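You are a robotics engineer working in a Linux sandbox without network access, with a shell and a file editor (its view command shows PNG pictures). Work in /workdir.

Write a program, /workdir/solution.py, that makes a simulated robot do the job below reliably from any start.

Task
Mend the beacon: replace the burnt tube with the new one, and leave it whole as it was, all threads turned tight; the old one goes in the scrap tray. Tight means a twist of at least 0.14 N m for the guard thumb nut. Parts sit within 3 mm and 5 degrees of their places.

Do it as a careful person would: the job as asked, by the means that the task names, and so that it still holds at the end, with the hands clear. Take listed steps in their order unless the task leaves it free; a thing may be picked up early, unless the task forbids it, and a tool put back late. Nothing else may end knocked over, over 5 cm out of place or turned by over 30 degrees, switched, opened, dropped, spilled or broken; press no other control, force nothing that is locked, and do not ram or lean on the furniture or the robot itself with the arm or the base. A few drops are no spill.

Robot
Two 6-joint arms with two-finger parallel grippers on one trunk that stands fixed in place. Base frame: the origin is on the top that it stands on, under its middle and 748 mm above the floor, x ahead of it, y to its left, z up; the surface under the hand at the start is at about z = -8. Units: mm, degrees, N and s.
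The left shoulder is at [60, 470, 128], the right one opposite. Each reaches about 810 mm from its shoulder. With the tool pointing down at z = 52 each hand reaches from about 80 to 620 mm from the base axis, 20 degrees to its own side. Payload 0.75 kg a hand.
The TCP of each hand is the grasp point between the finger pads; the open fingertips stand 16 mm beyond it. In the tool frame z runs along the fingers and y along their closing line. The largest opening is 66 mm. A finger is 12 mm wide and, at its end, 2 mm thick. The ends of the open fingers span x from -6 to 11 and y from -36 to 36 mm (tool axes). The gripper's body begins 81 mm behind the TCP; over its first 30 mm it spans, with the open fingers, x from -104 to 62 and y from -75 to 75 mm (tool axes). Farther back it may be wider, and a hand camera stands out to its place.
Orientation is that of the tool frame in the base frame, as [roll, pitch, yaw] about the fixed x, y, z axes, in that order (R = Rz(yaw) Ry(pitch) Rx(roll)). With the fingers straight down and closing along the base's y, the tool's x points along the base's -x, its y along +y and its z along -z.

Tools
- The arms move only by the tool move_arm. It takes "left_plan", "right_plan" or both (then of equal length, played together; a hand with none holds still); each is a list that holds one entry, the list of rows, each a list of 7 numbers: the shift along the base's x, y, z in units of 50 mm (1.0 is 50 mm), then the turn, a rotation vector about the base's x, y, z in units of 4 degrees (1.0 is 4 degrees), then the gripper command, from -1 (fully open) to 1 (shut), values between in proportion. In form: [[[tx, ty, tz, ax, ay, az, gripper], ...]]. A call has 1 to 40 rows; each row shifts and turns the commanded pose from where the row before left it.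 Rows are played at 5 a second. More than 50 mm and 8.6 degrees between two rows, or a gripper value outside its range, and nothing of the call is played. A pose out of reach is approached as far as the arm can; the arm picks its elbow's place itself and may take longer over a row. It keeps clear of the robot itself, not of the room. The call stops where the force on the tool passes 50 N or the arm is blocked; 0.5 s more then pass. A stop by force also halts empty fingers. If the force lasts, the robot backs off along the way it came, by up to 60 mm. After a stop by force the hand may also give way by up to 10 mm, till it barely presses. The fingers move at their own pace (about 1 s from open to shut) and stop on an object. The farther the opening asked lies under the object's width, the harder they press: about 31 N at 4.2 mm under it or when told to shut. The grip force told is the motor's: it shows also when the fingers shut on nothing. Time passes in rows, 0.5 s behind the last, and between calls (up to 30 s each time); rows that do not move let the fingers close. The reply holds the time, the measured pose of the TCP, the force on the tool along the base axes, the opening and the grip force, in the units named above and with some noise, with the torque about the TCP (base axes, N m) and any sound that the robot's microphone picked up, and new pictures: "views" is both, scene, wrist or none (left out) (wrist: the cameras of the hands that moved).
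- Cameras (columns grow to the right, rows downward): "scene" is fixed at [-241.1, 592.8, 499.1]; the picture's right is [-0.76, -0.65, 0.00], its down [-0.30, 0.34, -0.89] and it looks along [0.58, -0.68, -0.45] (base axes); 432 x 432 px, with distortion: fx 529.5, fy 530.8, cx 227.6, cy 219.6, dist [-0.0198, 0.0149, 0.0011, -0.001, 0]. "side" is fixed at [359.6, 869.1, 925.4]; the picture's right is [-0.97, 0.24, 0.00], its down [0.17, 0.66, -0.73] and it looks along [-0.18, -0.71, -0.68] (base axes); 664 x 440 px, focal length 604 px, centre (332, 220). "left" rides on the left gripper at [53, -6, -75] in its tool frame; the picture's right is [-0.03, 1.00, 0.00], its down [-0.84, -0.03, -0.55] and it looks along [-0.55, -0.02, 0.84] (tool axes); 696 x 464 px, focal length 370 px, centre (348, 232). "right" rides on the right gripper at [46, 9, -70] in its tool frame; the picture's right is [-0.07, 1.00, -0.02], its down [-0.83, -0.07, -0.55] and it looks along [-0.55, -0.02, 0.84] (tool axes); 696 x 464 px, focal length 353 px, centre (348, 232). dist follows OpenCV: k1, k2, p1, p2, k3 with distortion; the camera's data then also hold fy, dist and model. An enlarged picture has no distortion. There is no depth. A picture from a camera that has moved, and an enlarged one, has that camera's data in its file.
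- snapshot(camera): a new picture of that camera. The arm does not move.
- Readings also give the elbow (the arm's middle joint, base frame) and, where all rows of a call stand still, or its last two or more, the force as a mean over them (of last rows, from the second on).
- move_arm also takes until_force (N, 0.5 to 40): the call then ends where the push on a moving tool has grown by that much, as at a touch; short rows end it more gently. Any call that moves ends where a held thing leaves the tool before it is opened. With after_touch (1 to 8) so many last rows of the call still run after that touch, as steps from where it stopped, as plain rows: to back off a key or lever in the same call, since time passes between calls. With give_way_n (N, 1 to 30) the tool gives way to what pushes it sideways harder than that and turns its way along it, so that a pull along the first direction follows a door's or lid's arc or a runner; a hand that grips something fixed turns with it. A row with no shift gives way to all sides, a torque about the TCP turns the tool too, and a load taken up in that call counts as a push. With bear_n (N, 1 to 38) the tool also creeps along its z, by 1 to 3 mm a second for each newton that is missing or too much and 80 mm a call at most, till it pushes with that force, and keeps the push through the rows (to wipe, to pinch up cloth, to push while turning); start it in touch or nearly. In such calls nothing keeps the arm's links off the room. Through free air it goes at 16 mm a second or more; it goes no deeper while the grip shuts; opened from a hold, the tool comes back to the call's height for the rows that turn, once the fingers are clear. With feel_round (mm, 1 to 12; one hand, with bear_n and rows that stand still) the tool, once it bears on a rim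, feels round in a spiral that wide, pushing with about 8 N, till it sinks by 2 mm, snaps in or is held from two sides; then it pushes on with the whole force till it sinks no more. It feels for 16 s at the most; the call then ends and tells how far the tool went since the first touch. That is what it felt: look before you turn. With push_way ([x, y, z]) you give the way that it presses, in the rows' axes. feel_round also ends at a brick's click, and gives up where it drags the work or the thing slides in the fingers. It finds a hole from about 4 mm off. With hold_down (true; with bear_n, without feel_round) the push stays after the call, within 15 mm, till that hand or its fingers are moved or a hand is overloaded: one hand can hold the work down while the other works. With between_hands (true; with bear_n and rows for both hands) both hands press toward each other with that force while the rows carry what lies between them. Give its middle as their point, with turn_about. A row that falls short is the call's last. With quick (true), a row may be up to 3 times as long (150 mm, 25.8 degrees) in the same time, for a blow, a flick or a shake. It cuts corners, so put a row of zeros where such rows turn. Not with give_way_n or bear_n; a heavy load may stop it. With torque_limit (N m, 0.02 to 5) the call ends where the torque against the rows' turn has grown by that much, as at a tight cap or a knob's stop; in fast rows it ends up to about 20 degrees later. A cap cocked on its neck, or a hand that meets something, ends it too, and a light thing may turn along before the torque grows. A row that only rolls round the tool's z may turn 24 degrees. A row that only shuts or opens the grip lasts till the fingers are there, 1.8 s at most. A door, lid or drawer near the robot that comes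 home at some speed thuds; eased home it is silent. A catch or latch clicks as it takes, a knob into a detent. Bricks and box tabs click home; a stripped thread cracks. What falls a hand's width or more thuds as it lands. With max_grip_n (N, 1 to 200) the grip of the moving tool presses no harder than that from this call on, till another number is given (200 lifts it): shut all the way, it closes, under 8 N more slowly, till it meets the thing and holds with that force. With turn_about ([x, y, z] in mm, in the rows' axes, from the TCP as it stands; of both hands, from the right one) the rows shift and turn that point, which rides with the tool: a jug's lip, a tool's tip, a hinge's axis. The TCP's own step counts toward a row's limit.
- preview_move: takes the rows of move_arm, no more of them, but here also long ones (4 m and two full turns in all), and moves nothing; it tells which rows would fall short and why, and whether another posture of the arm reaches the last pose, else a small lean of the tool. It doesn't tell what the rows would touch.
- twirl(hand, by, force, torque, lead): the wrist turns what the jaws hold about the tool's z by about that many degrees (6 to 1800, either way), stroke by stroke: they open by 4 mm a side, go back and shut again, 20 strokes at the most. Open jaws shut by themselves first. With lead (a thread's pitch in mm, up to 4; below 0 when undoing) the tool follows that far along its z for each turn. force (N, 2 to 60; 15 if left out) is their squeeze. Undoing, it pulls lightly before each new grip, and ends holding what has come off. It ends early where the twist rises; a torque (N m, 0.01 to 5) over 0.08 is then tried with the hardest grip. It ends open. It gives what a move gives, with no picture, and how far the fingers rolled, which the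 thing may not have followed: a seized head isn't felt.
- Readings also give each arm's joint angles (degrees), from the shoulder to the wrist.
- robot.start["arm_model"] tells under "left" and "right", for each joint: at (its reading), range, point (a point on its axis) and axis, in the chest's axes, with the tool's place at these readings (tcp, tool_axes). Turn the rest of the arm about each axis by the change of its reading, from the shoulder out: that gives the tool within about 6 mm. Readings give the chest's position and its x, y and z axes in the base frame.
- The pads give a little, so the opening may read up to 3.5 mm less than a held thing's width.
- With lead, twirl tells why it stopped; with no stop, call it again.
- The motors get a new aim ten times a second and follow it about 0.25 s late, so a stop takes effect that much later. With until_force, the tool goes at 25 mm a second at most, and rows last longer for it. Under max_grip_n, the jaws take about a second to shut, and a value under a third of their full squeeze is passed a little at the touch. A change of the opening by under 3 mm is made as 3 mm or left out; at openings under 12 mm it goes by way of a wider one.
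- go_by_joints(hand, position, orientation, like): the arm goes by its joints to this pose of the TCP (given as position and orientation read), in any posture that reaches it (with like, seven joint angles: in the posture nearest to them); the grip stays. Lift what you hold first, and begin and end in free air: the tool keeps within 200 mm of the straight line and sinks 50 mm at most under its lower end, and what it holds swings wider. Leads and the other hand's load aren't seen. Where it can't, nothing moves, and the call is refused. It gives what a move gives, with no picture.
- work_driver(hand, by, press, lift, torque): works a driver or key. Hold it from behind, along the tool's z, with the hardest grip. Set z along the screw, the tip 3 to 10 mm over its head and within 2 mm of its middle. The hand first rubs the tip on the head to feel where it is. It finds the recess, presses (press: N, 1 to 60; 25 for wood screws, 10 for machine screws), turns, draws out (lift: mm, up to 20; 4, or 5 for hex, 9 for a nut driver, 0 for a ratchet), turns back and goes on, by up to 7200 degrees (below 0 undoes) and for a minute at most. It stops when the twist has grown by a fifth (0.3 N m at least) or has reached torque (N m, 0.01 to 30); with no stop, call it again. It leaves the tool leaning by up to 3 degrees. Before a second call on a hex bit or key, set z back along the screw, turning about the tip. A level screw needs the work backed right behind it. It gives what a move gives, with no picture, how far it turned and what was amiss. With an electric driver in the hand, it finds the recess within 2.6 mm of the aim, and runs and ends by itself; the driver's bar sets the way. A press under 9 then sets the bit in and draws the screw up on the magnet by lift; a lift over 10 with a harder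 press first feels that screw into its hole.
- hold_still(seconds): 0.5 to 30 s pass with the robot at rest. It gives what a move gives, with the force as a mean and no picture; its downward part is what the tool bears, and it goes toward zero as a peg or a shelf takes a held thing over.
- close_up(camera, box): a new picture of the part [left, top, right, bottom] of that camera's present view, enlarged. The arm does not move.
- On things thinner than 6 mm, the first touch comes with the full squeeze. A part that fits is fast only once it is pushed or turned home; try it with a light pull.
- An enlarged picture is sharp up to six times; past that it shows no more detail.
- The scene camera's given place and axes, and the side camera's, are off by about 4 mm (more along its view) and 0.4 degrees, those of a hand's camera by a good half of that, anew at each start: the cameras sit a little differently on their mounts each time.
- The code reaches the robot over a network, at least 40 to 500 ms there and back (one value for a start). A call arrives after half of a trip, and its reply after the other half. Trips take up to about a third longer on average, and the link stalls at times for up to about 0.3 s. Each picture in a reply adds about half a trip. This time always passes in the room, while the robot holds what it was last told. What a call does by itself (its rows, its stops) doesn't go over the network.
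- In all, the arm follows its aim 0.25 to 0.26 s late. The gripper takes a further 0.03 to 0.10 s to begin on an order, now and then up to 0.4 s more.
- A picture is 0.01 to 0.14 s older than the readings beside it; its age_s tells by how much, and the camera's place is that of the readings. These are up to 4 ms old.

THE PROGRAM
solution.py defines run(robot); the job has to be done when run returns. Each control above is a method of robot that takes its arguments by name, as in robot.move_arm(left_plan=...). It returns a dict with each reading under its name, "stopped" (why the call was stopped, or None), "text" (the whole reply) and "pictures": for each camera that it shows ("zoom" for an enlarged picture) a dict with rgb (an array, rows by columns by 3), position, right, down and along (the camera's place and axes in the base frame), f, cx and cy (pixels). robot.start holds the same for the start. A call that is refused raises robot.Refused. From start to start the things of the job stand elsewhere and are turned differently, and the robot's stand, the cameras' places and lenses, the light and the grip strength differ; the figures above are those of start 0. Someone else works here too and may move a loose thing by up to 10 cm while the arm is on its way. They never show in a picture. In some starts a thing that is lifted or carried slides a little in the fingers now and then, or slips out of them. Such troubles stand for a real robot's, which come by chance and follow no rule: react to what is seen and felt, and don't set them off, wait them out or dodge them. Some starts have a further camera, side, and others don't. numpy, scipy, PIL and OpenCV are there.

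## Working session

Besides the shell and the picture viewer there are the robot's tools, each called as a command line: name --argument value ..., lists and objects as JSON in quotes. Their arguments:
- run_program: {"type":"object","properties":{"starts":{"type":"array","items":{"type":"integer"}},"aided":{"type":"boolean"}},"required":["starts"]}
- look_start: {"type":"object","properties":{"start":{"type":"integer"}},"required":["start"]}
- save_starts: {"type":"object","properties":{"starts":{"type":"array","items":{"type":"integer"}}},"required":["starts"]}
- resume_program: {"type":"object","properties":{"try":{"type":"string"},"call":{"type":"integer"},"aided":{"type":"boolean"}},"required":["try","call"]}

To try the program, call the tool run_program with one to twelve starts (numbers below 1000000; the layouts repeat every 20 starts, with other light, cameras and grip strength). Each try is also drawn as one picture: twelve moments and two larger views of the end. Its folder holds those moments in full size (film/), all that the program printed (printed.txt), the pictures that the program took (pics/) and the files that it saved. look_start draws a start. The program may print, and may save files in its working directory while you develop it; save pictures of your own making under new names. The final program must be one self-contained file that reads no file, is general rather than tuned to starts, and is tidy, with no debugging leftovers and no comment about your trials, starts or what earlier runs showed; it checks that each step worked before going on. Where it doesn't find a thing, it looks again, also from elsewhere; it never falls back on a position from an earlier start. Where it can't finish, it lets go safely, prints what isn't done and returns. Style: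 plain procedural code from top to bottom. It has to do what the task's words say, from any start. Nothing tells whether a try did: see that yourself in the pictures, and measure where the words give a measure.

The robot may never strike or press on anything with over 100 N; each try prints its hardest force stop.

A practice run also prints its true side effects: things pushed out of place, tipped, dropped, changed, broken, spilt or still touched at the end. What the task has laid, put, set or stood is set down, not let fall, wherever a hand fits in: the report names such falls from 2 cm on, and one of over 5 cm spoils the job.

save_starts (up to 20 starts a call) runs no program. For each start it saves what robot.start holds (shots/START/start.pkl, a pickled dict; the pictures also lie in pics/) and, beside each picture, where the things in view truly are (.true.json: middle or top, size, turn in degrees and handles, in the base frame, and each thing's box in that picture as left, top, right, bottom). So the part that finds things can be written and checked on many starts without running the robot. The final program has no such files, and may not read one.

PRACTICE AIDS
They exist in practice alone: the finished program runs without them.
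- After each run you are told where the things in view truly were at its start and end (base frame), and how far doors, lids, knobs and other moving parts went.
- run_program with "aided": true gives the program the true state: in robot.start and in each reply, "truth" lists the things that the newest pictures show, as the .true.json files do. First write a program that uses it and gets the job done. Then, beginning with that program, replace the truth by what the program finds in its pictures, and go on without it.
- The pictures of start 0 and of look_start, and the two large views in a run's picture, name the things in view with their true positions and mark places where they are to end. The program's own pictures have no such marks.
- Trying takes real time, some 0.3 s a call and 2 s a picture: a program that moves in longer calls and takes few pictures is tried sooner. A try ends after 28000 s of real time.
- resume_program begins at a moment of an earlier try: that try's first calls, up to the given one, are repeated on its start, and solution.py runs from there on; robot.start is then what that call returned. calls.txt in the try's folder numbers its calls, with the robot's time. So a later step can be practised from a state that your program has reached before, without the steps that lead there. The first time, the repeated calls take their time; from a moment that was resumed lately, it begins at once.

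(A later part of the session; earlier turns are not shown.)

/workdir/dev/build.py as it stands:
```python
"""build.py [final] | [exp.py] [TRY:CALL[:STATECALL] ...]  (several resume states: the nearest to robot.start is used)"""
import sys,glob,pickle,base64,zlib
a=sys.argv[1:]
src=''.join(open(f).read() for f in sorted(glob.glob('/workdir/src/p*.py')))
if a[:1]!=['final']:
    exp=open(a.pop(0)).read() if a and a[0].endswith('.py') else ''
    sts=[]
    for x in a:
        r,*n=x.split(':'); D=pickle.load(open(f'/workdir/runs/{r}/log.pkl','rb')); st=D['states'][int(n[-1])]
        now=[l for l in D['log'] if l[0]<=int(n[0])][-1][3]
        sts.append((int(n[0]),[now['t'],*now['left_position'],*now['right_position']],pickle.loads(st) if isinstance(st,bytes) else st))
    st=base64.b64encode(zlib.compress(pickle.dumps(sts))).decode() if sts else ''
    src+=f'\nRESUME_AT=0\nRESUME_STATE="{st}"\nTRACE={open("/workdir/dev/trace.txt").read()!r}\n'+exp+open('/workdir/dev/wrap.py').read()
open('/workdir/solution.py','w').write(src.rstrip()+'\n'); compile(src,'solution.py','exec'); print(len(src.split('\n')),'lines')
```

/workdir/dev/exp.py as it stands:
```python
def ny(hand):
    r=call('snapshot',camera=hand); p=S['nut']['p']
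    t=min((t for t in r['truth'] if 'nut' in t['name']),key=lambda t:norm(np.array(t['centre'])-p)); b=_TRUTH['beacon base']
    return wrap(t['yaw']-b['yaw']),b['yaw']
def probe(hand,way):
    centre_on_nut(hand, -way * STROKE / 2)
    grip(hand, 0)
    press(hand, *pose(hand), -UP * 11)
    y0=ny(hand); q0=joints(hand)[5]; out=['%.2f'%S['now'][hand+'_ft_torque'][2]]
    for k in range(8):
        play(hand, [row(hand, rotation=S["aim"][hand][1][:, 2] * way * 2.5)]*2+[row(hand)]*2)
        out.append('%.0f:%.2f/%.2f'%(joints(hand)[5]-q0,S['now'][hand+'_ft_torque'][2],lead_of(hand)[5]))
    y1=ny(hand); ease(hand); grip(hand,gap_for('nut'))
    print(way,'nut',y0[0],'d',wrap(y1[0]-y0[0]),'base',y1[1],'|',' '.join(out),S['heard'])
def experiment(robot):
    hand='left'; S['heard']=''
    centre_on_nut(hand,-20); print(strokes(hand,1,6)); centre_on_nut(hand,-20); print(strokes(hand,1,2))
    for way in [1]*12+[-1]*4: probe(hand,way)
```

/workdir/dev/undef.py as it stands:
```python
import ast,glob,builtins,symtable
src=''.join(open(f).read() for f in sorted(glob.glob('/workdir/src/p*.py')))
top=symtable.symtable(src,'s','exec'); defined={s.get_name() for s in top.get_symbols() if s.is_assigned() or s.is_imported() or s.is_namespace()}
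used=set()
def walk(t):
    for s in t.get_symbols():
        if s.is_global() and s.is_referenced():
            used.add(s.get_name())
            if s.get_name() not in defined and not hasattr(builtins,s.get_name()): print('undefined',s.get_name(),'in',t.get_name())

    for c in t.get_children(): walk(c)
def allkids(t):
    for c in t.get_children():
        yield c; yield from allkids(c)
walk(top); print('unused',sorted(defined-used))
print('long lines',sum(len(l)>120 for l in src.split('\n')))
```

```bash
cd /workdir; sed -n 260,737p src/p5_parts.py
```

```text
def find_base(hand):
    for outlook in outlooks(hand, S["base"]["p"], 340):
        travel(hand, *outlook)
        if follow_base(look(hand), span=120):
            return
    raise RuntimeError("the beacon's base was not found")


def approach_base(hand, p, R, top=0):
    """See where the beacon is now and hover clear above it, over a pose on it; give the view."""
    before = S["base"]
    hanging = pose(hand)[0][2] - body(carried(hand))[:, 2].min() if hand in S["held"] else 16
    over = np.r_[p[:2], max(body(before)[:, 2].max(), top) + hanging + 16]
    sideways, _, ahead = (np.r_[p[:2], before["p"][2]] - over) @ R - CAMERA
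    for _ in range(3):
        heights, (at, facing_R) = height_map(), along_with(before, S["base"], over, R)
        places = [at + facing_R[:, 0] * max(0, sideways + 0.36 * ahead) * share for share in (1, 0.5, 0)]
        travel(hand, min(places, key=lambda place: hardship(hand, heights, place, facing_R)), facing_R)
        view = look(hand)
        if follow_base(view):
            move(hand, *along_with(before, S["base"], over, R), 20)
            return view
        find_base(hand)
    raise RuntimeError("the beacon's base was not found")


def sight_on_beacon(hand, kind, x, grasp):
    """The part as it is seen in its seat or caught above it, or None."""
    take_turn(hand, gap_for(kind))
    view = approach_base(hand, *grasp(seated(kind, x)), body(seated(kind, x))[:, 2].max())
    t = seated(kind, x)
    sigma = [1.5, 1.5, 1.5, 1, 1, 2 * (kind == "guard")]
    for height in [0, 3, 6] if kind == "nut" else [0]:
        seen = fit([view], raised(t, height), sigma)
        if seen["match"] > 0.6:
            return seen
    guesses = [raised(t, height) for height in np.arange(0, CATCHES[kind][0][0] + 3, 3)]
    seen = search(view, guesses, [6, 6, 0], [2, 2, 3, 3, 3, sigma[5]])
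    off_stud = kind == "nut" and norm((seen["p"] - t["p"])[:2]) > 4
    return seen if seen["match"] > 0.5 and not off_stud else None


def astray(name, x):
    """Tell whether a part was last known to be well away from its seat."""
    t = S["things"].get(name)
    return bool(t) and norm((t["p"] - seated(t["kind"], x)["p"])[:2]) > 45


def resting(kind, place, over=0):
    """For each way in which a part can rest on the table, or at a height over it: guesses of it round a place."""
    ways = []
    for angle, height, _ in RESTS[kind]:
        origin = np.r_[place[:2], table_height() + (over + height) * S["size"]]
        yaws = range(0, 360, 15) if angle % 180 else range(0, 180, 10) if kind == "guard" else [0]
        for roll in ROLLS.get((kind, angle), (0,)):
            guesses = spun(thing(kind, origin, turn([angle, 0, 0]) @ yawed(roll)), yaws)
            ways.append([dict(u, p=u["p"] - (body(u).mean(0) - u["p"]) * [0.7, 0.7, 0]) for u in guesses])
    return ways


def merit(view, t):
    """What a sighting is worth: less where it is partly hidden, rests in an unlikely way or lacks a nut's brass."""
    weight = min(RESTS[t["kind"]], key=lambda rest: abs(rest[0] - tilt(t["R"])))[2]
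    if t["kind"] == "nut":
        hue = sample(hues(view), project(view, 0.7 * body(t) + 0.3 * body(t).mean(0))) - S["table hue"][view["hand"]]
        weight *= min(1, 0.5 + np.mean(hue[:, 1] > 0.5))
    return t["match"] * shown(view, t) ** 0.3 * weight


def search_rests(view, kind, place, span, over=0):
    """For each way in which a part can rest, its best fit near a place; the likeliest first."""
    fits = [search(view, guesses, [span, span, 0], sigma_for(guesses[0])) for guesses in resting(kind, place, over)]
    return sorted(fits, key=lambda t: -merit(view, t))


def sigma_for(t):
    return [4, 4, 1.5, 3, 3, 8] if 5 < tilt(t["R"]) < 175 else [4, 4, 1.5, 0.3, 0.3, 8 * (t["kind"] == "guard")]


def table_round(view, place, radius):
    """The share of a circle that shows the bare table."""
    return sample(bare_table(view), project(view, place + hoop(radius, 0))).mean()


def sight_tube(views):
    """The new tube: a small white thing on the bare table. Or None."""
    found = []
    for view in views:
        table, light = bare_table(view), view["image"].mean(-1)
        white = plain(view) & (light > 0.9 * (light * table).sum() / (table.sum() + 1))
        for blob in blobs(ndimage.binary_opening(white, iterations=2), 60):
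            place = at_height(view, blob.mean(0), table_height() + 18)
            pixel = norm(place - view["C"]) / view["f"]
            alone = table_round(view, place, 45)
            if len(blob) * pixel ** 2 < 3500 and alone > 0.45 and pixel < 2:
                t = search_rests(view, "tube", place, 20)[0]
                found.append(dict(t, merit=t["match"] * shown(view, t) * alone ** 0.5))
    return max(found, default=None,
               key=lambda t: sum(u["merit"] ** 4 for u in found if norm(u["p"] - t["p"]) < 20) + t["merit"])


def sight_tray(views, near=None):
    """The rectangle that covers the most red and the least bare table; "match" tells how well."""
    red, clear = np.zeros((2,) + GRID.shape[:2], np.float32)
    for view in views:
        pixels = project(view, GRID + UP * (table_height() + 22))
        red += in_view(view, pixels) * sample(redness(view), pixels)
        clear += in_view(view, pixels) * sample(bare_table(view), pixels)
    evidence = (red - clear) / np.maximum(red + clear, 1)
    allowed = GRID[..., 0] > 0 if near is None else norm(GRID - near) < 200
    offsets, trays = GRID[:41, :41] - GRID[20, 20], []
    for yaw in range(0, 180, 10):
        inside = np.float32((abs(offsets @ yawed(yaw)) <= [72, 56, 1]).all(-1))
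        score = allowed * cv2.filter2D(evidence, -1, cv2.blur(inside, (3, 3)), borderType=cv2.BORDER_CONSTANT)
        place = GRID.reshape(-1, 3)[score.argmax()] + UP * table_height()
        trays.append(dict(thing("tray", place, yawed(yaw)), size=1, match=score.max() / inside.sum()))
    return best_match(trays)


def see(view, t):
    """The thing as the view shows it near its last place, or None."""
    others = [u for u in S["things"].values() if norm(u["p"] - t["p"]) > 40]
    turns = (0, -15, 15) if sigma_for(t)[5] else (0,)
    seen = search(view, spun(t, turns), [15, 15, 0], sigma_for(t), others)
    return seen if seen["match"] > LEAST_MATCH[t["kind"]] and shown(view, seen, others) > 0.3 else None


def scour(view, name, radius):
    """The sightings of a loose part within a radius of its last place."""
    t, found = S["things"][name], []
    others = [u for key, u in S["things"].items() if key not in (name, "tray")]
    heights = height_map(but=[name, "tray"])
    to_open_table = distance_from(heights == 0)
    steps = 60 * np.arange(-round(radius / 60), round(radius / 60) + 1)
    middle = np.r_[(0.3 * t["p"] + 0.7 * body(t).mean(0))[:2], table_height()]
    for place in middle + box(steps, steps, (0,)):
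        near = norm(place - middle) < radius + 30 and norm(place - view["C"]) < 520
        corners = project(view, place + hoop(25, 0, count=4))
        if not (near and to_open_table[tuple(cells(place))] < 55 and in_view(view, corners).any()):
            continue
        on_base = (abs(to_local(S["base"], place)[:2]) < [110, 80]).all()
        fits = [(u, over) for over in (0, BASE_HEIGHT)[:1 + on_base]
                for u in search_rests(view, t["kind"], place, 32, over)]
        for u, over in fits:
            foot = np.r_[body(u).mean(0)[:2], table_height()]
            if over:
                free = abs(heights[tuple(cells(foot))] - over) < 4
            else:
                free = (to_open_table[tuple(cells(body(u)).T)].mean() < 8
                        and table_round(view, foot, norm((body(u) - foot)[:, :2]).max() + 15) > 0.3)
            free &= all(norm((body(other).mean(0) - foot)[:2]) > 15 for other in others if other["kind"] != "base")
            if free and u["match"] > LEAST_MATCH[t["kind"]] and shown(view, u, others) > 0.5 and merit(view, u) > 0.36:
                found.append(dict(u, merit=merit(view, u) * (0.9 if over else 1)))
    return found


def look_closely(hand, name):
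    """A loose part as it is seen from near by, or None. Unless it plainly stands, several views have to agree."""
    t, views, hints = S["things"][name], [], []
    for outlook in outlooks(hand, body(t).mean(0), {"guard": 250, "nut": 170}.get(t["kind"], 200))[:3]:
        travel(hand, *outlook)
        views.append(look(hand))
        hints += filter(None, [see(views[-1], t), *scour(views[-1], name, 0)])
        if not hints:
            return None
        fits = max(([fit([view], u, np.minimum(sigma_for(u), 2)) for view in views] for u in hints),
                   key=lambda fits: sum(map(merit, views, fits)))
        seen = best_match(fits)
        if seen["match"] > 0.8 and tilt(seen["R"]) < 10:
            break
    agreeing = [u for u in fits if u["match"] > LEAST_MATCH[t["kind"]] and norm(u["p"] - seen["p"]) < 4]
    return seen if seen["match"] > 0.65 + 0.05 * len(views) or len(agreeing) > 1 else None


def find(hand, name):
    """Look for a loose part where it was, then round there, then all over the table."""
    last, tried = S["things"][name], []
    take_turn(hand, 66)
    seen = look_closely(hand, name)
    for outlook in outlooks(hand, last["p"], 330)[:3] + [None]:
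        if seen:
            break
        travel(hand, *outlook or (HOME[hand], down(180)))
        views = [look(hand)] if outlook else survey()
        hints = [hint for view in views for hint in scour(view, name, 150 if outlook else 600)]
        for _ in range(2 if outlook else 8):
            hints = [t for t in hints if all(norm(body(t).mean(0) - middle) > 15 for middle in tried)]
            if hints and not seen:
                S["things"][name] = max(hints, key=lambda t: t["merit"])
                tried.append(body(S["things"][name]).mean(0))
                seen = look_closely(hand, name)
        S["things"][name] = last
    if not seen:
        raise RuntimeError(f"the {name} was not found")
    if name == "guard" and seen["R"][:, 0] @ last["R"][:, 0] < 0:  # it looks the same from either side
        seen = dict(seen, R=seen["R"] @ yawed(180))
    S["things"][name] = seen
    return seen


# -------------------------------------------------------- standing parts up

def side_grip(t, skew, camera, sideways=0):
    """The hand's pose aslant on a part. skew: between the fingers and its axis; sideways: about its axis."""
    top = heading(t["R"][:, 2])
    R = turn(t["R"][:, 2] * sideways) @ leaning(tilt(t["R"]) - skew, top) @ down(top + camera)
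    along = waist_of(t) + UP * 0.2 * max(0, skew - 77 + 8 * (camera == 0)) * (skew <= 90)
    along += UP * 3 * (t["kind"] == "guard")  # clear of its wires
    p = to_world(t, along) - R @ (TIP - [0, 0, 3.5])
    lowest = (p + R @ TIP)[2] - 5 * abs(R[2, 0])
    return p + UP * max(0, table_height() + 1.5 - lowest), R


def side_grips(name, hands):
    """Ways to take a part aslant, the best first: cost, hand, pose. The first hand is preferred."""
    t, heights, ways = S["things"][name], height_map(but=[name]), []
    gap, stood = gap_for(t["kind"]), resting(t["kind"], t["p"])[0][0]
    for skew in [(0, 17, 35), (45, 55, 70, 80, 90), (135,)][round(tilt(t["R"]) / 100)]:
        for camera in (180, 0):
            cannot_stand = crowding(0 * heights, *side_grip(stood, skew + 3, camera), gap) > 1
            for sideways in (0, 20, -20) if 10 < tilt(t["R"]) < 170 else range(0, 360, 30):
                p, R = side_grip(t, skew, camera, sideways)
                failures = sum(norm(p - at) < 20 and norm(turn_vector(R @ turned.T)) < 18 for at, turned in S["failed"])
                awkward = 1.5 * cannot_stand + abs(tilt(t["R"]) - skew) / 100 + 1.5 * abs(R[2, 1]) + 0.3 * (camera == 0)
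                for hand in hands:
                    cost = hardship(hand, heights, p, R, gap) + strain(hand, p + UP * 50, R)
                    ways.append((cost + awkward + failures ** 2 + 0.3 * (hand != hands[0]), hand, p, R))
    return sorted(ways, key=lambda way: way[0])


def pick_up(name, hands):
    """Lift a part with a slanting grip; give the hand that has it, or None."""
    t = S["things"][name]
    _, hand, p, R = side_grips(name, hands)[0]
    take_turn(hand, gap_for(t["kind"]))
    travel(hand, p + UP * (33 + GRIPS[t["kind"]][1] / 2), R)
    view = look(hand)
    seen = see(view, t) or fit([view], t, sigma_for(t))
    at = p + to_world(seen, waist_of(t)) - to_world(t, waist_of(t))
    if t["kind"] == "guard":  # its wires are in the way from above
        lower(hand, at + t["R"][:, 2] * [14, 14, 0], R, 12)
    if seen["match"] < 0.35 or not close_on(hand, name, seen, at, R):
        S["failed"].append((p, R))
        return None
    rise(hand, 25, 10)
    measure_hold(hand, look(hand))
    return hand


def standing_place(hand, user):
    """Where and how a hand can stand its part for the hand that will use it, or else lay it ready for that."""
    heights, held = height_map(), S["held"][hand]
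    kind, back = held["kind"], -held["R"][2]  # towards the wrist, in the part's frame
    room, hemmed = free_room(heights, 65)
    room -= norm(to_local(held, body(held))[:, :2]).max()
    cost = 0.3 * norm(GRID - S["base"]["p"]) - 4 * np.minimum(room, 50) + 1e4 * (room < 15) + hemmed
    for arm in {hand, user}:
        cost += (norm((GRID - SHOULDER[arm])[..., :2]) - 370) ** 2 / 120
    best = (np.inf, None)
    for angle, height, _ in RESTS[kind][:2]:
        possible = angle or back[2] > 0.55 - waist_of(held)[2] / 125
        for i in np.argsort(cost[::4, ::4], axis=None)[:100] if possible else ():
            place = GRID[::4, ::4].reshape(-1, 3)[i] + UP * (table_height() + height * S["size"])
            spent = cost[::4, ::4].flat[i] + 50 * strain(user, place + UP * 90, down(180)) + angle
            for towards in range(0, 360, 20) if spent < best[0] else ():
                t = thing(kind, place, leaning(-angle, towards) @ yawed(towards - heading(back)))
                uses = [(hand, *pose_to_put(hand, t))] + [(user, *side_grip(t, 55, 180))] * (angle > 0)
                trouble = sum(strain(arm, p, R) + strain(arm, p + UP * 60, R) for arm, p, R in uses)
                if spent + 50 * trouble < best[0]:
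                    trouble += sum(crowding(heights, p, R, gap_for(kind)) for _, p, R in uses)
                    swing = abs(joints_for(*uses[0]) - joints(hand))[3:].sum()
                    best = min(best, (spent + 50 * trouble + 0.1 * swing, t), key=lambda pair: pair[0])
    return best[1]


def put_aside(hand):
    upright = S["held"][hand]["kind"] != "tube" and S["held"][hand]["R"][2, 2] < -0.95
    set_down(hand, parking_place(hand) if upright else standing_place(hand, hand))


def hemmed_in(hand, name):
    """Tell whether a standing part is much easier to take aslant, or with the other hand, than from above."""
    t, heights = S["things"][name], height_map(but=[name])
    effort = min(hardship(hand, heights, *pose_to_take(u), gap_for(t["kind"])) for u in spun(t, range(0, 360, 15)))
    return effort > 4 and side_grips(name, HANDS)[0][0] < effort - 3


def draw_clear(name):
    """Take a nut that has rolled against something by its ends, and draw it into the open."""
    t, heights = S["things"][name], height_map(but=[name])
    middle, room = body(t).mean(0), distance_from(heights > 0)
    turns = [down(heading(t["R"][:, 2]) + side, lean) for side in (90, -90) for lean in (0, 15, -15, 30, -30)]
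    hand, p, R = min(((hand, middle - R @ TIP, R) for hand in HANDS for R in turns),
                     key=lambda way: hardship(way[0], heights, *way[1:], gap_for("nut")))
    aside = max(hoop(50, 0, count=12), key=lambda step: room[tuple(cells(middle + step))])
    take_turn(hand, gap_for("nut"))
    travel(hand, p + UP * 40, R)
    lower(hand, p, R, 8)
    grip(hand, 0, GRIPS["nut"][2])
    move(hand, p + aside + UP, R, 10)
    S["things"][name] = dict(t, p=t["p"] + aside)
    let_go(hand, t)


def stand_up(user, name):
    """Find a loose part and have it stand where a hand can take it from above."""
    hands = sorted(HANDS, key=lambda hand: hand != user)
    for _ in range(10):
        upright = tilt(S["things"][name]["R"]) < 10
        t = find(user if upright else side_grips(name, hands)[0][1], name)
        if tilt(t["R"]) < 10 and not hemmed_in(user, name):
            return t
        if t["kind"] == "nut" and side_grips(name, hands)[0][0] > 10:
            draw_clear(name)
            continue
        try:
            hand = pick_up(name, hands)
            if hand:
                set_down(hand, standing_place(hand, user))
        except Slipped:
            continue
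    raise RuntimeError(f"the {name} could not be stood up")


# ------------------------------------------------ taking off and putting on

# The heights over its seat at which a part can catch on its way down, and at which it is past that.
CATCHES = {"guard": [(68, 50), (16.7, 0)], "dome": [(60, 45), (3.9, 0)], "lens": [(50, 40), (18, 0)],
           "ring": [(47, 38), (16, 0)], "nut": [(14.5, 6.6)], "tube": [(11.3, 7)]}


def take(hand, name, grasp):
    """Pick up a standing part, turning the hand about it if that gives more room; tell whether that worked."""
    t, heights = S["things"][name], height_map(but=[name])
    kind, keyed = t["kind"], t["kind"] in ("tube", "guard")
    if t["p"][2] < S["level"] - 10 and hemmed_in(hand, name):
        return False
    take_turn(hand, gap_for(kind))

    def effort(yaw):
        poses = [grasp(*spun(t, [yaw]))] + [grasp(*spun(raised(seated(kind), 20), [yaw]))] * keyed
        return sum(hardship(hand, heights, p, R, gap_for(kind)) for p, R in poses) + abs(yaw) / 30

    yaw = min(range(-180, 180, 15), key=effort)
    p, R = grasp(*spun(t, [yaw]))
    travel(hand, np.r_[p[:2], body(t)[:, 2].max() + 36], R)
    seen = see(look(hand), t)
    if not seen:
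        return False
    turned, = spun(seen, [yaw])
    if not close_on(hand, name, seen if keyed else turned, *grasp(turned)):
        return False
    rise(hand, 25, 10)
    return True


def unwedge(hand, name):
    """A part that came off inside the one over it stays on the table when that is set aside."""
    outer = COVERS[COVERS.index(name) + 1]
    t = find(hand, outer)
    if take(hand, outer, pose_to_take):
        S["things"][name] = thing(name, t["p"], t["R"])
        set_down(hand, parking_place(hand))


def lift_off(hand, name, t):
    """Grip a part on the beacon and lift it clear, centred so as not to drag the next; tell whether that worked."""
    p, R = pose_to_take(dict(t, R=S["base"]["R"]))
    if not close_on(hand, name, t, p, R):
        if "match" not in t and name != "guard":  # it was neither seen nor felt
            unwedge(hand, name)
        return False
    set_fitted([part for part in S["fitted"] if part[0] != name])
    p = p + np.clip(0.7 * (S["base"]["p"] - t["p"]), -2, 2) * [1, 1, 0]
    lower(hand, p + UP * 20, R, 7, UP)
    lower(hand, p + UP * (CATCHES[name][0][0] + 12) * S["size"], R, 20, UP)
    return True


def take_off(hand, name, x=0, grasp=pose_to_take, loosen=lift_off):
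    """Take a part off the beacon and park it; if it falls on the way, pick it up again."""
    kind = name.split()[-1]
    for _ in range(6):
        try:
            t = not astray(name, x) and sight_on_beacon(hand, kind, x, grasp)
            if not t and name in S["things"]:
                set_fitted([part for part in S["fitted"] if part != (kind, x)])
                stand_up(hand, name)
                taken = take(hand, name, grasp)
            else:
                taken = loosen(hand, name, t or seated(kind, x))
            if taken:
                set_down(hand, parking_place(hand))
                S["things"][name] = see(look(hand), S["things"][name]) or find(hand, name)
                return
        except Slipped:
            grip(hand, gap_for(kind))
            rise(hand, 30)
    raise RuntimeError(f"the {name} did not come off")


def line_up(hand, kind, height, x, aside):
    """Bring a part down to just over a height above its seat; give the pose that seats it."""
    p, R = pose_to_put(hand, seated(kind, x))
    move(hand, p + UP * (height + (28 if kind == "nut" else 10)), R, 15)  # a nut would hide its stud
    view = look(hand)
    measure_hold(hand, view, kind == "tube")
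    follow_base(view, span=6)
    p, R = pose_to_put(hand, seated(kind, x))
    p = p + aside
    for attempt in range(8):  # joints at rest move in jerks, so a miss is mended by coming down anew
        move(hand, *by_wrist(hand, p + UP * (height + 10), R), 12)
        lower(hand, p + UP * (height + 2.5), R, 2.5)
        askew = turn_vector(R @ pose(hand)[1].T) * [0.3, 0.3, 1 if kind == "guard" else 0.1]
        if max(norm(miss(hand, p, R)[:2]), norm(askew)) < 0.55 + 0.05 * attempt + 0.8 * (height > 30):
            break
    return p, R


def sink(hand, p, R, height):
    """Lower a part to a height above its seat; tell whether it is then seen to be about there."""
    if lower(hand, p + UP * (height - 2), R, 2.5) > 5 and S["held"][hand]["kind"] == "nut":
        play(hand, [row(hand)] * 2, bear_n=3, feel_round=4, push_way=[0, 0, -1])
        mend_aim(hand, S["play"][hand].mean(0))
    measure_hold(hand, look(hand))
    t = carried(hand)
    return t["p"][2] < seated(t["kind"])["p"][2] + height + 2.2 and norm(miss(hand, p, R)[:2]) < 8


def seat(hand, kind, x):
    """Lower the part in the hand onto the beacon, past all that it could catch on; tell whether that worked."""
    approach_base(hand, *pose_to_put(hand, seated(kind, x)))
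    S["heard"], axis = "", S["held"][hand]["R"][:, 2]
    for catch, past in np.array(CATCHES[kind]) * S["size"]:
        for aside in [0, 0, *hoop(1.2, 0, count=4)]:
            if sink(hand, *line_up(hand, kind, catch, x, aside), past):
                break
            ease(hand)
            rise(hand, 10, 7)
            if norm(S["held"][hand]["R"][:, 2] - axis) > 0.14:  # it has swivelled between the fingers
                return False
        else:
            return False
    if kind == "tube":
        push_home(hand)
    return True


def put_on(hand, name, x=0, grasp=pose_to_take):
    """Fetch a part and set it in its seat, until it is seen to sit there."""
    kind = name.split()[-1]
    known = kind != "tube"
    for _ in range(7):
        if not known and kind == "tube":
            ready_tube()
        elif not known:
            stand_up(hand, name)
        known = False
        try:
            if not take(hand, name, grasp):
                continue
            if not seat(hand, kind, x):
                put_aside(hand)
                continue
            S["things"][name] = carried(hand)
            let_go(hand, S["things"][name])
        except Slipped:
            rise(hand, 30)
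        set_fitted(S["fitted"] + [(kind, x)])
        t = not astray(name, x) and sight_on_beacon(hand, kind, x, grasp)
        if t:
            S["things"][name], known = t, True
            off = t["p"] - seated(kind, x)["p"]
            if norm(off[:2]) < 3 and off[2] < (9 if kind == "nut" else 2.8) and tilt(t["R"]) < 5:
                del S["things"][name]
                return
        set_fitted(S["fitted"][:-1])
    raise RuntimeError(f"the {name} could not be put in its seat")
```

```bash
cd /workdir; cat dev/tl.py; cat dev/lib.py | head -60; cat dev/wrap.py
```

```text
"""tl.py RUN FROM [TO] [name]: say.txt lines with truth of the nearest such thing"""
import sys,re,pickle,glob,numpy as np
r=glob.glob('/workdir/runs/'+sys.argv[1])[0]; lo=int(sys.argv[2]); hi=int(sys.argv[3]) if len(sys.argv)>3 else 9999; nm=sys.argv[4] if len(sys.argv)>4 else 'nut'
D=pickle.load(open(r+'/log.pkl','rb')); V=[v for v in D['views'] if v['truth']]
for l in open(r+'/say.txt'):
    m=re.match(r'\[(\d+) ',l)
    if not m or not lo<=int(m[1])<=hi or 'look_closely' in l and 'None' not in l or 'left the tool' in l: continue
    n=int(m[1]); s=re.sub(r' +',' ',l.strip())[:110]
    p=re.search(r'-> <\w+ \[([^\]]+)\]',l)
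    vs=[v for v in V if v['n']<=n]
    if p and vs:
        p=np.array(p[1].split(),float); ts=[t for t in vs[-1]['truth'] if nm in t['name'] and t.get('centre')]
        if ts: t=min(ts,key=lambda t:np.linalg.norm(t['centre']-p)); s+=' | T %s %s'%([int(x) for x in t['centre']],t.get('tilt'))
    print(s)
import glob,pickle,sys,time,json
exec(''.join(open(f).read() for f in sorted(glob.glob('/workdir/src/p*.py'))))
np.set_printoptions(precision=2,suppress=True,linewidth=200)
class V(dict):
    def __missing__(s,k):
        if k=='rgb': return cv2.imdecode(s['png'],1)
        if k=='image': s[k]=cv2.GaussianBlur(s['rgb'].astype(np.float32),(0,0),.8); return s[k]
        raise KeyError(k)
def load(run,at=None):
    D=pickle.load(open(glob.glob(f'/workdir/runs/{run}/log.pkl')[0],'rb'))
    st=D['states'][max(k for k in D['states'] if at is None or k<=at)]; S.clear(); S.update(pickle.loads(st) if isinstance(st,bytes) else st)
    D['views']=[aim_camera(V(v),S['errors'][v['hand']]) for v in D['views']]
    S['now']=[l for l in D['log'] if at is None or l[0]<=max(at,D['log'][0][0])][-1][3]
    return D
def draw(v,Es,k=2,cols=((0,255,0),(255,0,255),(0,255,255))*9):
    im=cv2.resize(v['rgb'],None,fx=k,fy=k,interpolation=cv2.INTER_CUBIC if k>1 else cv2.INTER_AREA)
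    for E,col in zip(Es,cols):
        for u in (E if E.shape[1]==2 else project(v,E[:,:3])):
            if abs(u).max()<5000: cv2.circle(im,tuple(np.round(((u+.5)*k-.5)*16).astype(int)),12 if k>1 else 6,col,-1,cv2.LINE_AA,4)
    return im[:,:,::-1].copy()
def label(im,s): cv2.putText(im,s,(3,14),0,.45,(0,0,0),3); cv2.putText(im,s,(3,14),0,.45,(0,255,255),1); return im
def tile(ims,n,f='/workdir/dev/t.png'):
    ims=list(ims)+[0*ims[0]]*(-len(ims)%n); cv2.imwrite(f,np.vstack([np.hstack(ims[i:i+n]) for i in range(0,len(ims),n)]))
def plot(series,size=(300,300),title=''):
    im=np.full((size[1],size[0],3),255,np.uint8); A=np.vstack([s for s in series if len(s)]); lo,hi=A.min(0),A.max(0); hi=hi+1e-6
    f=lambda p:np.c_[10+(p[:,0]-lo[0])/(hi[0]-lo[0])*(size[0]-20),size[1]-10-(p[:,1]-lo[1])/(hi[1]-lo[1])*(size[1]-40)].astype(np.int32)
    z=f(np.zeros((1,2)))[0]; cv2.line(im,(int(z[0]),0),(int(z[0]),size[1]),(200,200,200)); cv2.line(im,(0,int(z[1])),(size[0],int(z[1])),(200,200,200))
    rg=np.random.RandomState(1)
    for s in series:
        c=tuple(int(x) for x in rg.randint(0,200,3))
        if len(s):
            cv2.polylines(im,[f(s)],False,c,1,cv2.LINE_AA)
            for p in f(s): cv2.circle(im,tuple(int(x) for x in p),2,c,-1)
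    cv2.putText(im,title+' x %.1f..%.1f y %.1f..%.1f'%(lo[0],hi[0],lo[1],hi[1]),(3,14),0,.4,(0,0,0)); return im

# ======== development wrapper (not part of the final program)
import pickle as _pk, copy as _cp, traceback as _tb, time as _tm
np.set_printoptions(precision=2, suppress=True, linewidth=200)
_LOG=[]; _VIEWS=[]; _FITS=[]; _STATES={}; _N=[RESUME_AT]; _TRUTH={}
_call0,_look0,_fit0,_search0=call,look,fit,search
def _small(S): return {k:v for k,v in S.items() if k not in('robot','now','views','finger views')}
def _snap(x): return {k:_snap(v) for k,v in x.items()} if isinstance(x,dict) else x
_T0=_tm.time()
def call(control,**k):
    if _tm.time()-_T0>5000 or S["now"]["t"]>4800: raise KeyError('dev time cap')
    _STATES.setdefault(_N[0],_snap(_small(S)))
    r=_call0(control,**k); _N[0]+=1
    _LOG.append((_N[0],control,k,{a:b for a,b in S['now'].items() if a not in('pictures','arm_model')}))
    if r.get('heard') or r['stopped']: say('  !',r.get('heard',''),(r['stopped'] or '')[:70],[S['now'][h+'_ft_torque'][2] for h in HANDS])
    for t in r.get('truth',[]): _TRUTH[t['name']]=t
    _LOG[-1][3]['lead']=_cp.deepcopy(S.get('play')); _LOG[-1][3]['goal']=_GOAL.pop() if _GOAL else None
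    return r
_GOAL=[]; _move0=move
def move(hand,p,R,step=30):
    _GOAL[:]=[(np.array(p,float),R)]; return _move0(hand,p,R,step)
def look(hand):
    v=_look0(hand); v['id']=len(_VIEWS); v['n']=_N[0]
    _VIEWS.append({**{k:x for k,x in v.items() if k not in('image','hues')},'png':cv2.imencode('.png',S['now']['pictures'][hand]['rgb'])[1],'width':opening(hand),'truth':S['now'].get('truth')})
    return v
_depth=[0]
def _note(views,t,others):
    if not _depth[0]:
        who=[f.name for f in _tb.extract_stack()[:-2]][-3:]
        for v in views: _FITS.append(dict(view=v.get('id'),n=v.get('n'),kind=t.get('kind'),p=t['p'],R=t['R'],size=t['size'],match=t['match'],who=who,C=v['C'],VR=v['R'],px=project(v,edges(v,t,[*others,v['fingers']])[:,:3]).astype(np.float32)))
def fit(views,t,sigma,others=(),*a,**k):
    r=_fit0(views,t,sigma,others,*a,**k)
    if a: return r
    pass; _note(views,r,others); return r
def search(view,g,span,sigma,others=(),tries=4):
    _depth[0]+=1
    try: r=_search0(view,g,span,sigma,others,tries)
    finally: _depth[0]-=1
    _note([view],r,others); return r
_OUT=open('say.txt','w')
def say(*a): print('[%d %.0fs]'%(_N[0],S['now']['t']),*a,file=_OUT,flush=True)
def show(h,tag=''):
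    r=S['now']; say(tag,pose(h)[0],'F',r[h+'_ft_force'],r[h+'_ft_torque'],'w',r[h+'_width'],r[h+'_grasp_force'],r['stopped'] or '')
def tr(*names):
    r=call('snapshot',camera='scene')
    for t in r.get('truth',[]):
        if not names or any(n in t['name'] for n in names): print('      T',t['name'],t.get('centre'),t['yaw'],t.get('tilt'),t.get('foot_top_z'))
def szoom(p,half=40,cam='scene'):
    c=call('snapshot',camera=cam)['pictures'][cam]; d=np.array(p)-c['position']; u=np.array([d@c['right'],d@c['down']])/(d@c['along'])*c['f']+[c['cx'],c['cy']]
    call('close_up',camera=cam,box=[int(x) for x in(u[0]-half,u[1]-half,u[0]+half,u[1]+half)])
def mark(tag=''):
    _STATES[_N[0]]=_snap(_small(S)); say('MARK',tag)
def _brief(x):
    if isinstance(x,dict) and 'p' in x: return '<%s %s yaw %.1f tilt %.1f m %.2f>'%(x.get('kind'),x['p'].round(1),heading(x['R'][:,0]),tilt(x['R']),x.get('match',-1))
    if isinstance(x,dict): return '{..}'
    if isinstance(x,np.ndarray): return str(x.round(2)) if x.ndim==1 and x.size<16 else 'A'
    if isinstance(x,(list,tuple)): return '('+' '.join(_brief(y) for y in x[:3])+')'
    if isinstance(x,float): return '%.2f'%x
    return str(x)
def _trace(name,marks):
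    f=globals()[name]
    def g(*a,**k):
        if marks: mark(name+_brief(a))
        r=f(*a,**k); say(' '*2+name+_brief(a),'->',_brief(r)); return r
    globals()[name]=g
for _n in TRACE.split():
    if _n.strip('*') in globals(): _trace(_n.strip('*'),_n.endswith('*'))
_run0=globals().get('run')
def run(robot):
    t0=_tm.time()
    try:
        if RESUME_STATE:
            import base64,zlib
            r0=robot.start; _N[0],_,st=min(_pk.loads(zlib.decompress(base64.b64decode(RESUME_STATE))),key=lambda s:norm(np.array(s[1])-[r0['t'],*r0['left_position'],*r0['right_position']]))
            S.update(st); S.setdefault('failed',[]); S['robot']=robot; S['now']=robot.start; S['things']['base']=S['base']
        (globals().get('experiment') or _run0)(robot)
    except Exception as e: say(_tb.format_exc()); print(repr(e)[:200],[f.name for f in _tb.extract_tb(e.__traceback__)][-3:])
    mark('end'); say('real',_tm.time()-t0,'cpu',_tm.process_time())
    _pk.dump(dict(log=_LOG,views=_VIEWS,fits=_FITS,states=_STATES),open('log.pkl','wb'))
```

```bash
cd /workdir; for s in 179 174; do echo == $s; python dev/tl.py 058_start$s 0 2000 tube 2>&1 | cut -c1-150 | grep -v "wrench\|spin\|lift_nut\|turn_off\|choose_st\|-> None" | sed -n 1,50p; done
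```

```text
== 179
[0 0s] MARK look_round()
[52 100s] MARK stand_up(left new tube)
[58 125s] find(left new tube) -> <tube [318.9 397.4 19.7] yaw -3.5 tilt 103.0 m 0.99> | T [317, 383, 13] 103
[70 141s] pick_up(new tube (left right)) -> left
[89 174s] find(left new tube) -> <tube [ 58.9 151.3 16.4] yaw -90.5 tilt 102.9 m 0.98> | T [41, 152, 13] 103
[101 191s] pick_up(new tube (left right)) -> left
[118 217s] find(left new tube) -> <tube [ 57.7 149.6 7.7] yaw -0.0 tilt 0.1 m 0.85> | T [58, 151, 29] 0
[118 217s] stand_up(left new tube) -> <tube [ 57.7 149.6 7.7] yaw -0.0 tilt 0.1 m 0.85> | T [58, 151, 29] 0
[118 217s] MARK take_off(left first nut 60)
[122 228s] sight_on_beacon(left nut 60) -> <nut [179. 12.4 38.6] yaw -116.2 tilt 0.4 m 0.86> | T [58, 151, 29] 0
[215 452s] sight_on_beacon(left nut 60) -> <nut [171.4 19. 42.8] yaw -120.6 tilt 0.2 m 0.79> | T [58, 151, 29] 0
[287 576s] MARK take_off(left second nut -60)
[291 586s] sight_on_beacon(left nut -60) -> <nut [227.1 118.3 38.2] yaw -119.8 tilt 0.2 m 0.89> | T [317, 250, 36] 90
[399 838s] DROP second nut [158.55 133.56 124.19] [-27.46 -82.4 95.12]
[400 842s] ! thud [-0.07, 0.0]
[402 845s] MARK stand_up(left second nut)
[406 850s] find(left second nut) -> <nut [139.8 163.3 -4.2] yaw -0.0 tilt 0.1 m 0.99> | T [58, 151, 29] 0
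[406 850s] stand_up(left second nut) -> <nut [139.8 163.3 -4.2] yaw -0.0 tilt 0.1 m 0.99> | T [58, 151, 29] 0
[409 857s] MARK stand_up(left second nut)
[416 884s] find(left second nut) -> <nut [196.7 202. -3.6] yaw 0.0 tilt 0.0 m 0.89> | T [317, 250, 36] 90
[416 884s] stand_up(left second nut) -> <nut [196.7 202. -3.6] yaw 0.0 tilt 0.0 m 0.89> | T [317, 250, 36] 90
[443 919s] MARK take_off(left guard)
[448 927s] sight_on_beacon(left guard 0) -> <guard [203.5 61.8 35.9] yaw -131.8 tilt 0.7 m 0.79> | T [58, 151, 29] 0
[463 945s] DROP guard [176.53 67.25 123.06] [ 13.39 -24.2 94.03]
[464 949s] ! thud, thud, thud [0.0, 0.02]
[469 957s] MARK stand_up(left guard)
[512 1146s] find(left guard) -> <guard [-83.6 249.6 33.1] yaw 53.2 tilt 95.5 m 0.84> | T [317, 250, 36] 90
[525 1167s] pick_up(guard (left right)) -> left
[543 1196s] find(left guard) -> <guard [340. 388.3 0.5] yaw 151.4 tilt 0.2 m 0.88> | T [317, 250, 36] 90
[543 1196s] stand_up(left guard) -> <guard [340. 388.3 0.5] yaw 151.4 tilt 0.2 m 0.88> | T [317, 250, 36] 90
[566 1228s] MARK take_off(left dome)
[570 1235s] sight_on_beacon(left dome 0) -> <dome [204.7 60.6 31.5] yaw -131.2 tilt 0.5 m 0.89> | T [317, 250, 36] 90
[600 1272s] MARK take_off(left lens)
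[604 1278s] sight_on_beacon(left lens 0) -> <lens [202.4 61.3 31.4] yaw -131.4 tilt 0.7 m 0.97> | T [204, 64, 52] 0
[630 1310s] MARK take_off(left ring)
[635 1318s] sight_on_beacon(left ring 0) -> <ring [203.3 61.1 34.6] yaw -131.5 tilt 0.2 m 0.82> | T [204, 64, 52] 0
[663 1351s] MARK scrap_tube()
[663 1351s] MARK pull_tube()
[702 1411s] ! pop [0.08, -0.14]
[703 1412s] tug(([199.1 54.34 51.34] A) ([215.64 74.03 49.36] A) [-0.57 -0.82 0. ]) -> True
[707 1421s] pull_tube() -> True
[709 1427s] find_tray(right) -> ({..})
[726 1449s] find_tray(right) -> ({..})
[726 1449s] MARK put_on(left new tube)
[726 1449s] MARK stand_up(left new tube)
[738 1485s] find(left new tube) -> <tube [159.7 174.9 9.8] yaw -97.7 tilt 36.0 m 0.59> | T [317, 250, 36] 90
[750 1511s] find(left new tube) -> <tube [159.7 174.7 10.2] yaw -95.3 tilt 33.5 m 0.65> | T [317, 250, 36] 90
[771 1548s] find(left new tube) -> <tube [166.5 183.6 9. ] yaw -110.3 tilt 31.0 m 0.61> | T [317, 250, 36] 90
[792 1585s] find(left new tube) -> <tube [168.5 196.6 7.9] yaw 0.0 tilt 0.0 m 0.78> | T [317, 250, 36] 90
[792 1585s] stand_up(left new tube) -> <tube [168.5 196.6 7.9] yaw 0.0 tilt 0.0 m 0.78> | T [317, 250, 36] 90
== 174
[0 0s] MARK look_round()
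[52 90s] MARK stand_up(left new tube)
[58 112s] find(right new tube) -> <tube [345.5 -35.1 16.7] yaw 55.7 tilt 102.4 m 0.99> | T [368, -45, 11] 103
[70 126s] pick_up(new tube (left right)) -> right
[92 159s] find(left new tube) -> <tube [138. 7.6 15.2] yaw 89.5 tilt 102.5 m 0.94> | T [163, 8, 11] 103
[104 175s] pick_up(new tube (left right)) -> left
[127 211s] find(left new tube) -> <tube [121.5 107.4 6.5] yaw -108.1 tilt 0.1 m 0.79> | T [126, 108, 27] 0
[127 211s] stand_up(left new tube) -> <tube [121.5 107.4 6.5] yaw -108.1 tilt 0.1 m 0.79> | T [126, 108, 27] 0
[127 211s] MARK take_off(left first nut 60)
[131 218s] sight_on_beacon(left nut 60) -> <nut [287. 119.9 37.7] yaw -96.7 tilt 0.1 m 0.94> | T [126, 108, 27] 0
[257 469s] MARK take_off(left second nut -60)
[261 474s] sight_on_beacon(left nut -60) -> <nut [299.4 236.9 37.8] yaw -100.2 tilt 0.1 m 0.90> | T [478, 242, 5] 0
[373 696s] MARK take_off(left guard)
[378 704s] sight_on_beacon(left guard 0) -> <guard [287.3 179.1 35.2] yaw -98.7 tilt 0.1 m 0.76> | T [126, 108, 27] 0
[392 718s] DROP guard [208.72 208.74 117.72] [-17.13 -80.47 85.64]
[393 722s] ! thud [0.06, 0.03]
[395 725s] MARK stand_up(left guard)
[431 855s] MARK end
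[431 855s] real 2214.9201424121857 cpu 715.977546696
```

```bash
cd /workdir; python dev/build.py final; python dev/undef.py; tail -5 solution.py; grep -n "print(" solution.py
```

```text
2205 lines
unused ['bar', 'run']
long lines 0
              "errors": {hand: np.zeros(15) for hand in HANDS},
              "play": dict.fromkeys(HANDS, PLAY), "width": dict.fromkeys(HANDS, 66),
              "fitted": [(kind, 0) for kind in ("tube", *COVERS)] + [("nut", x) for x in STUDS]})
    S["aim"] = {hand: (read_pose(hand)[0] + UP * 6, down(180)) for hand in HANDS}
    work(job())
716:def footprint(points):
751:        heights[distance_from(footprint(body(t))) < 18] = 0
754:    table = footprint(GRID[S["top"]])
770:            under = footprint(points)
2183:            print(f"The {hand} hand could not be put away: {trouble!r}")
2191:            print(f"Stopped by {trouble!r}. Not done: " + "; ".join(left[0] for left in steps[i:]))
```

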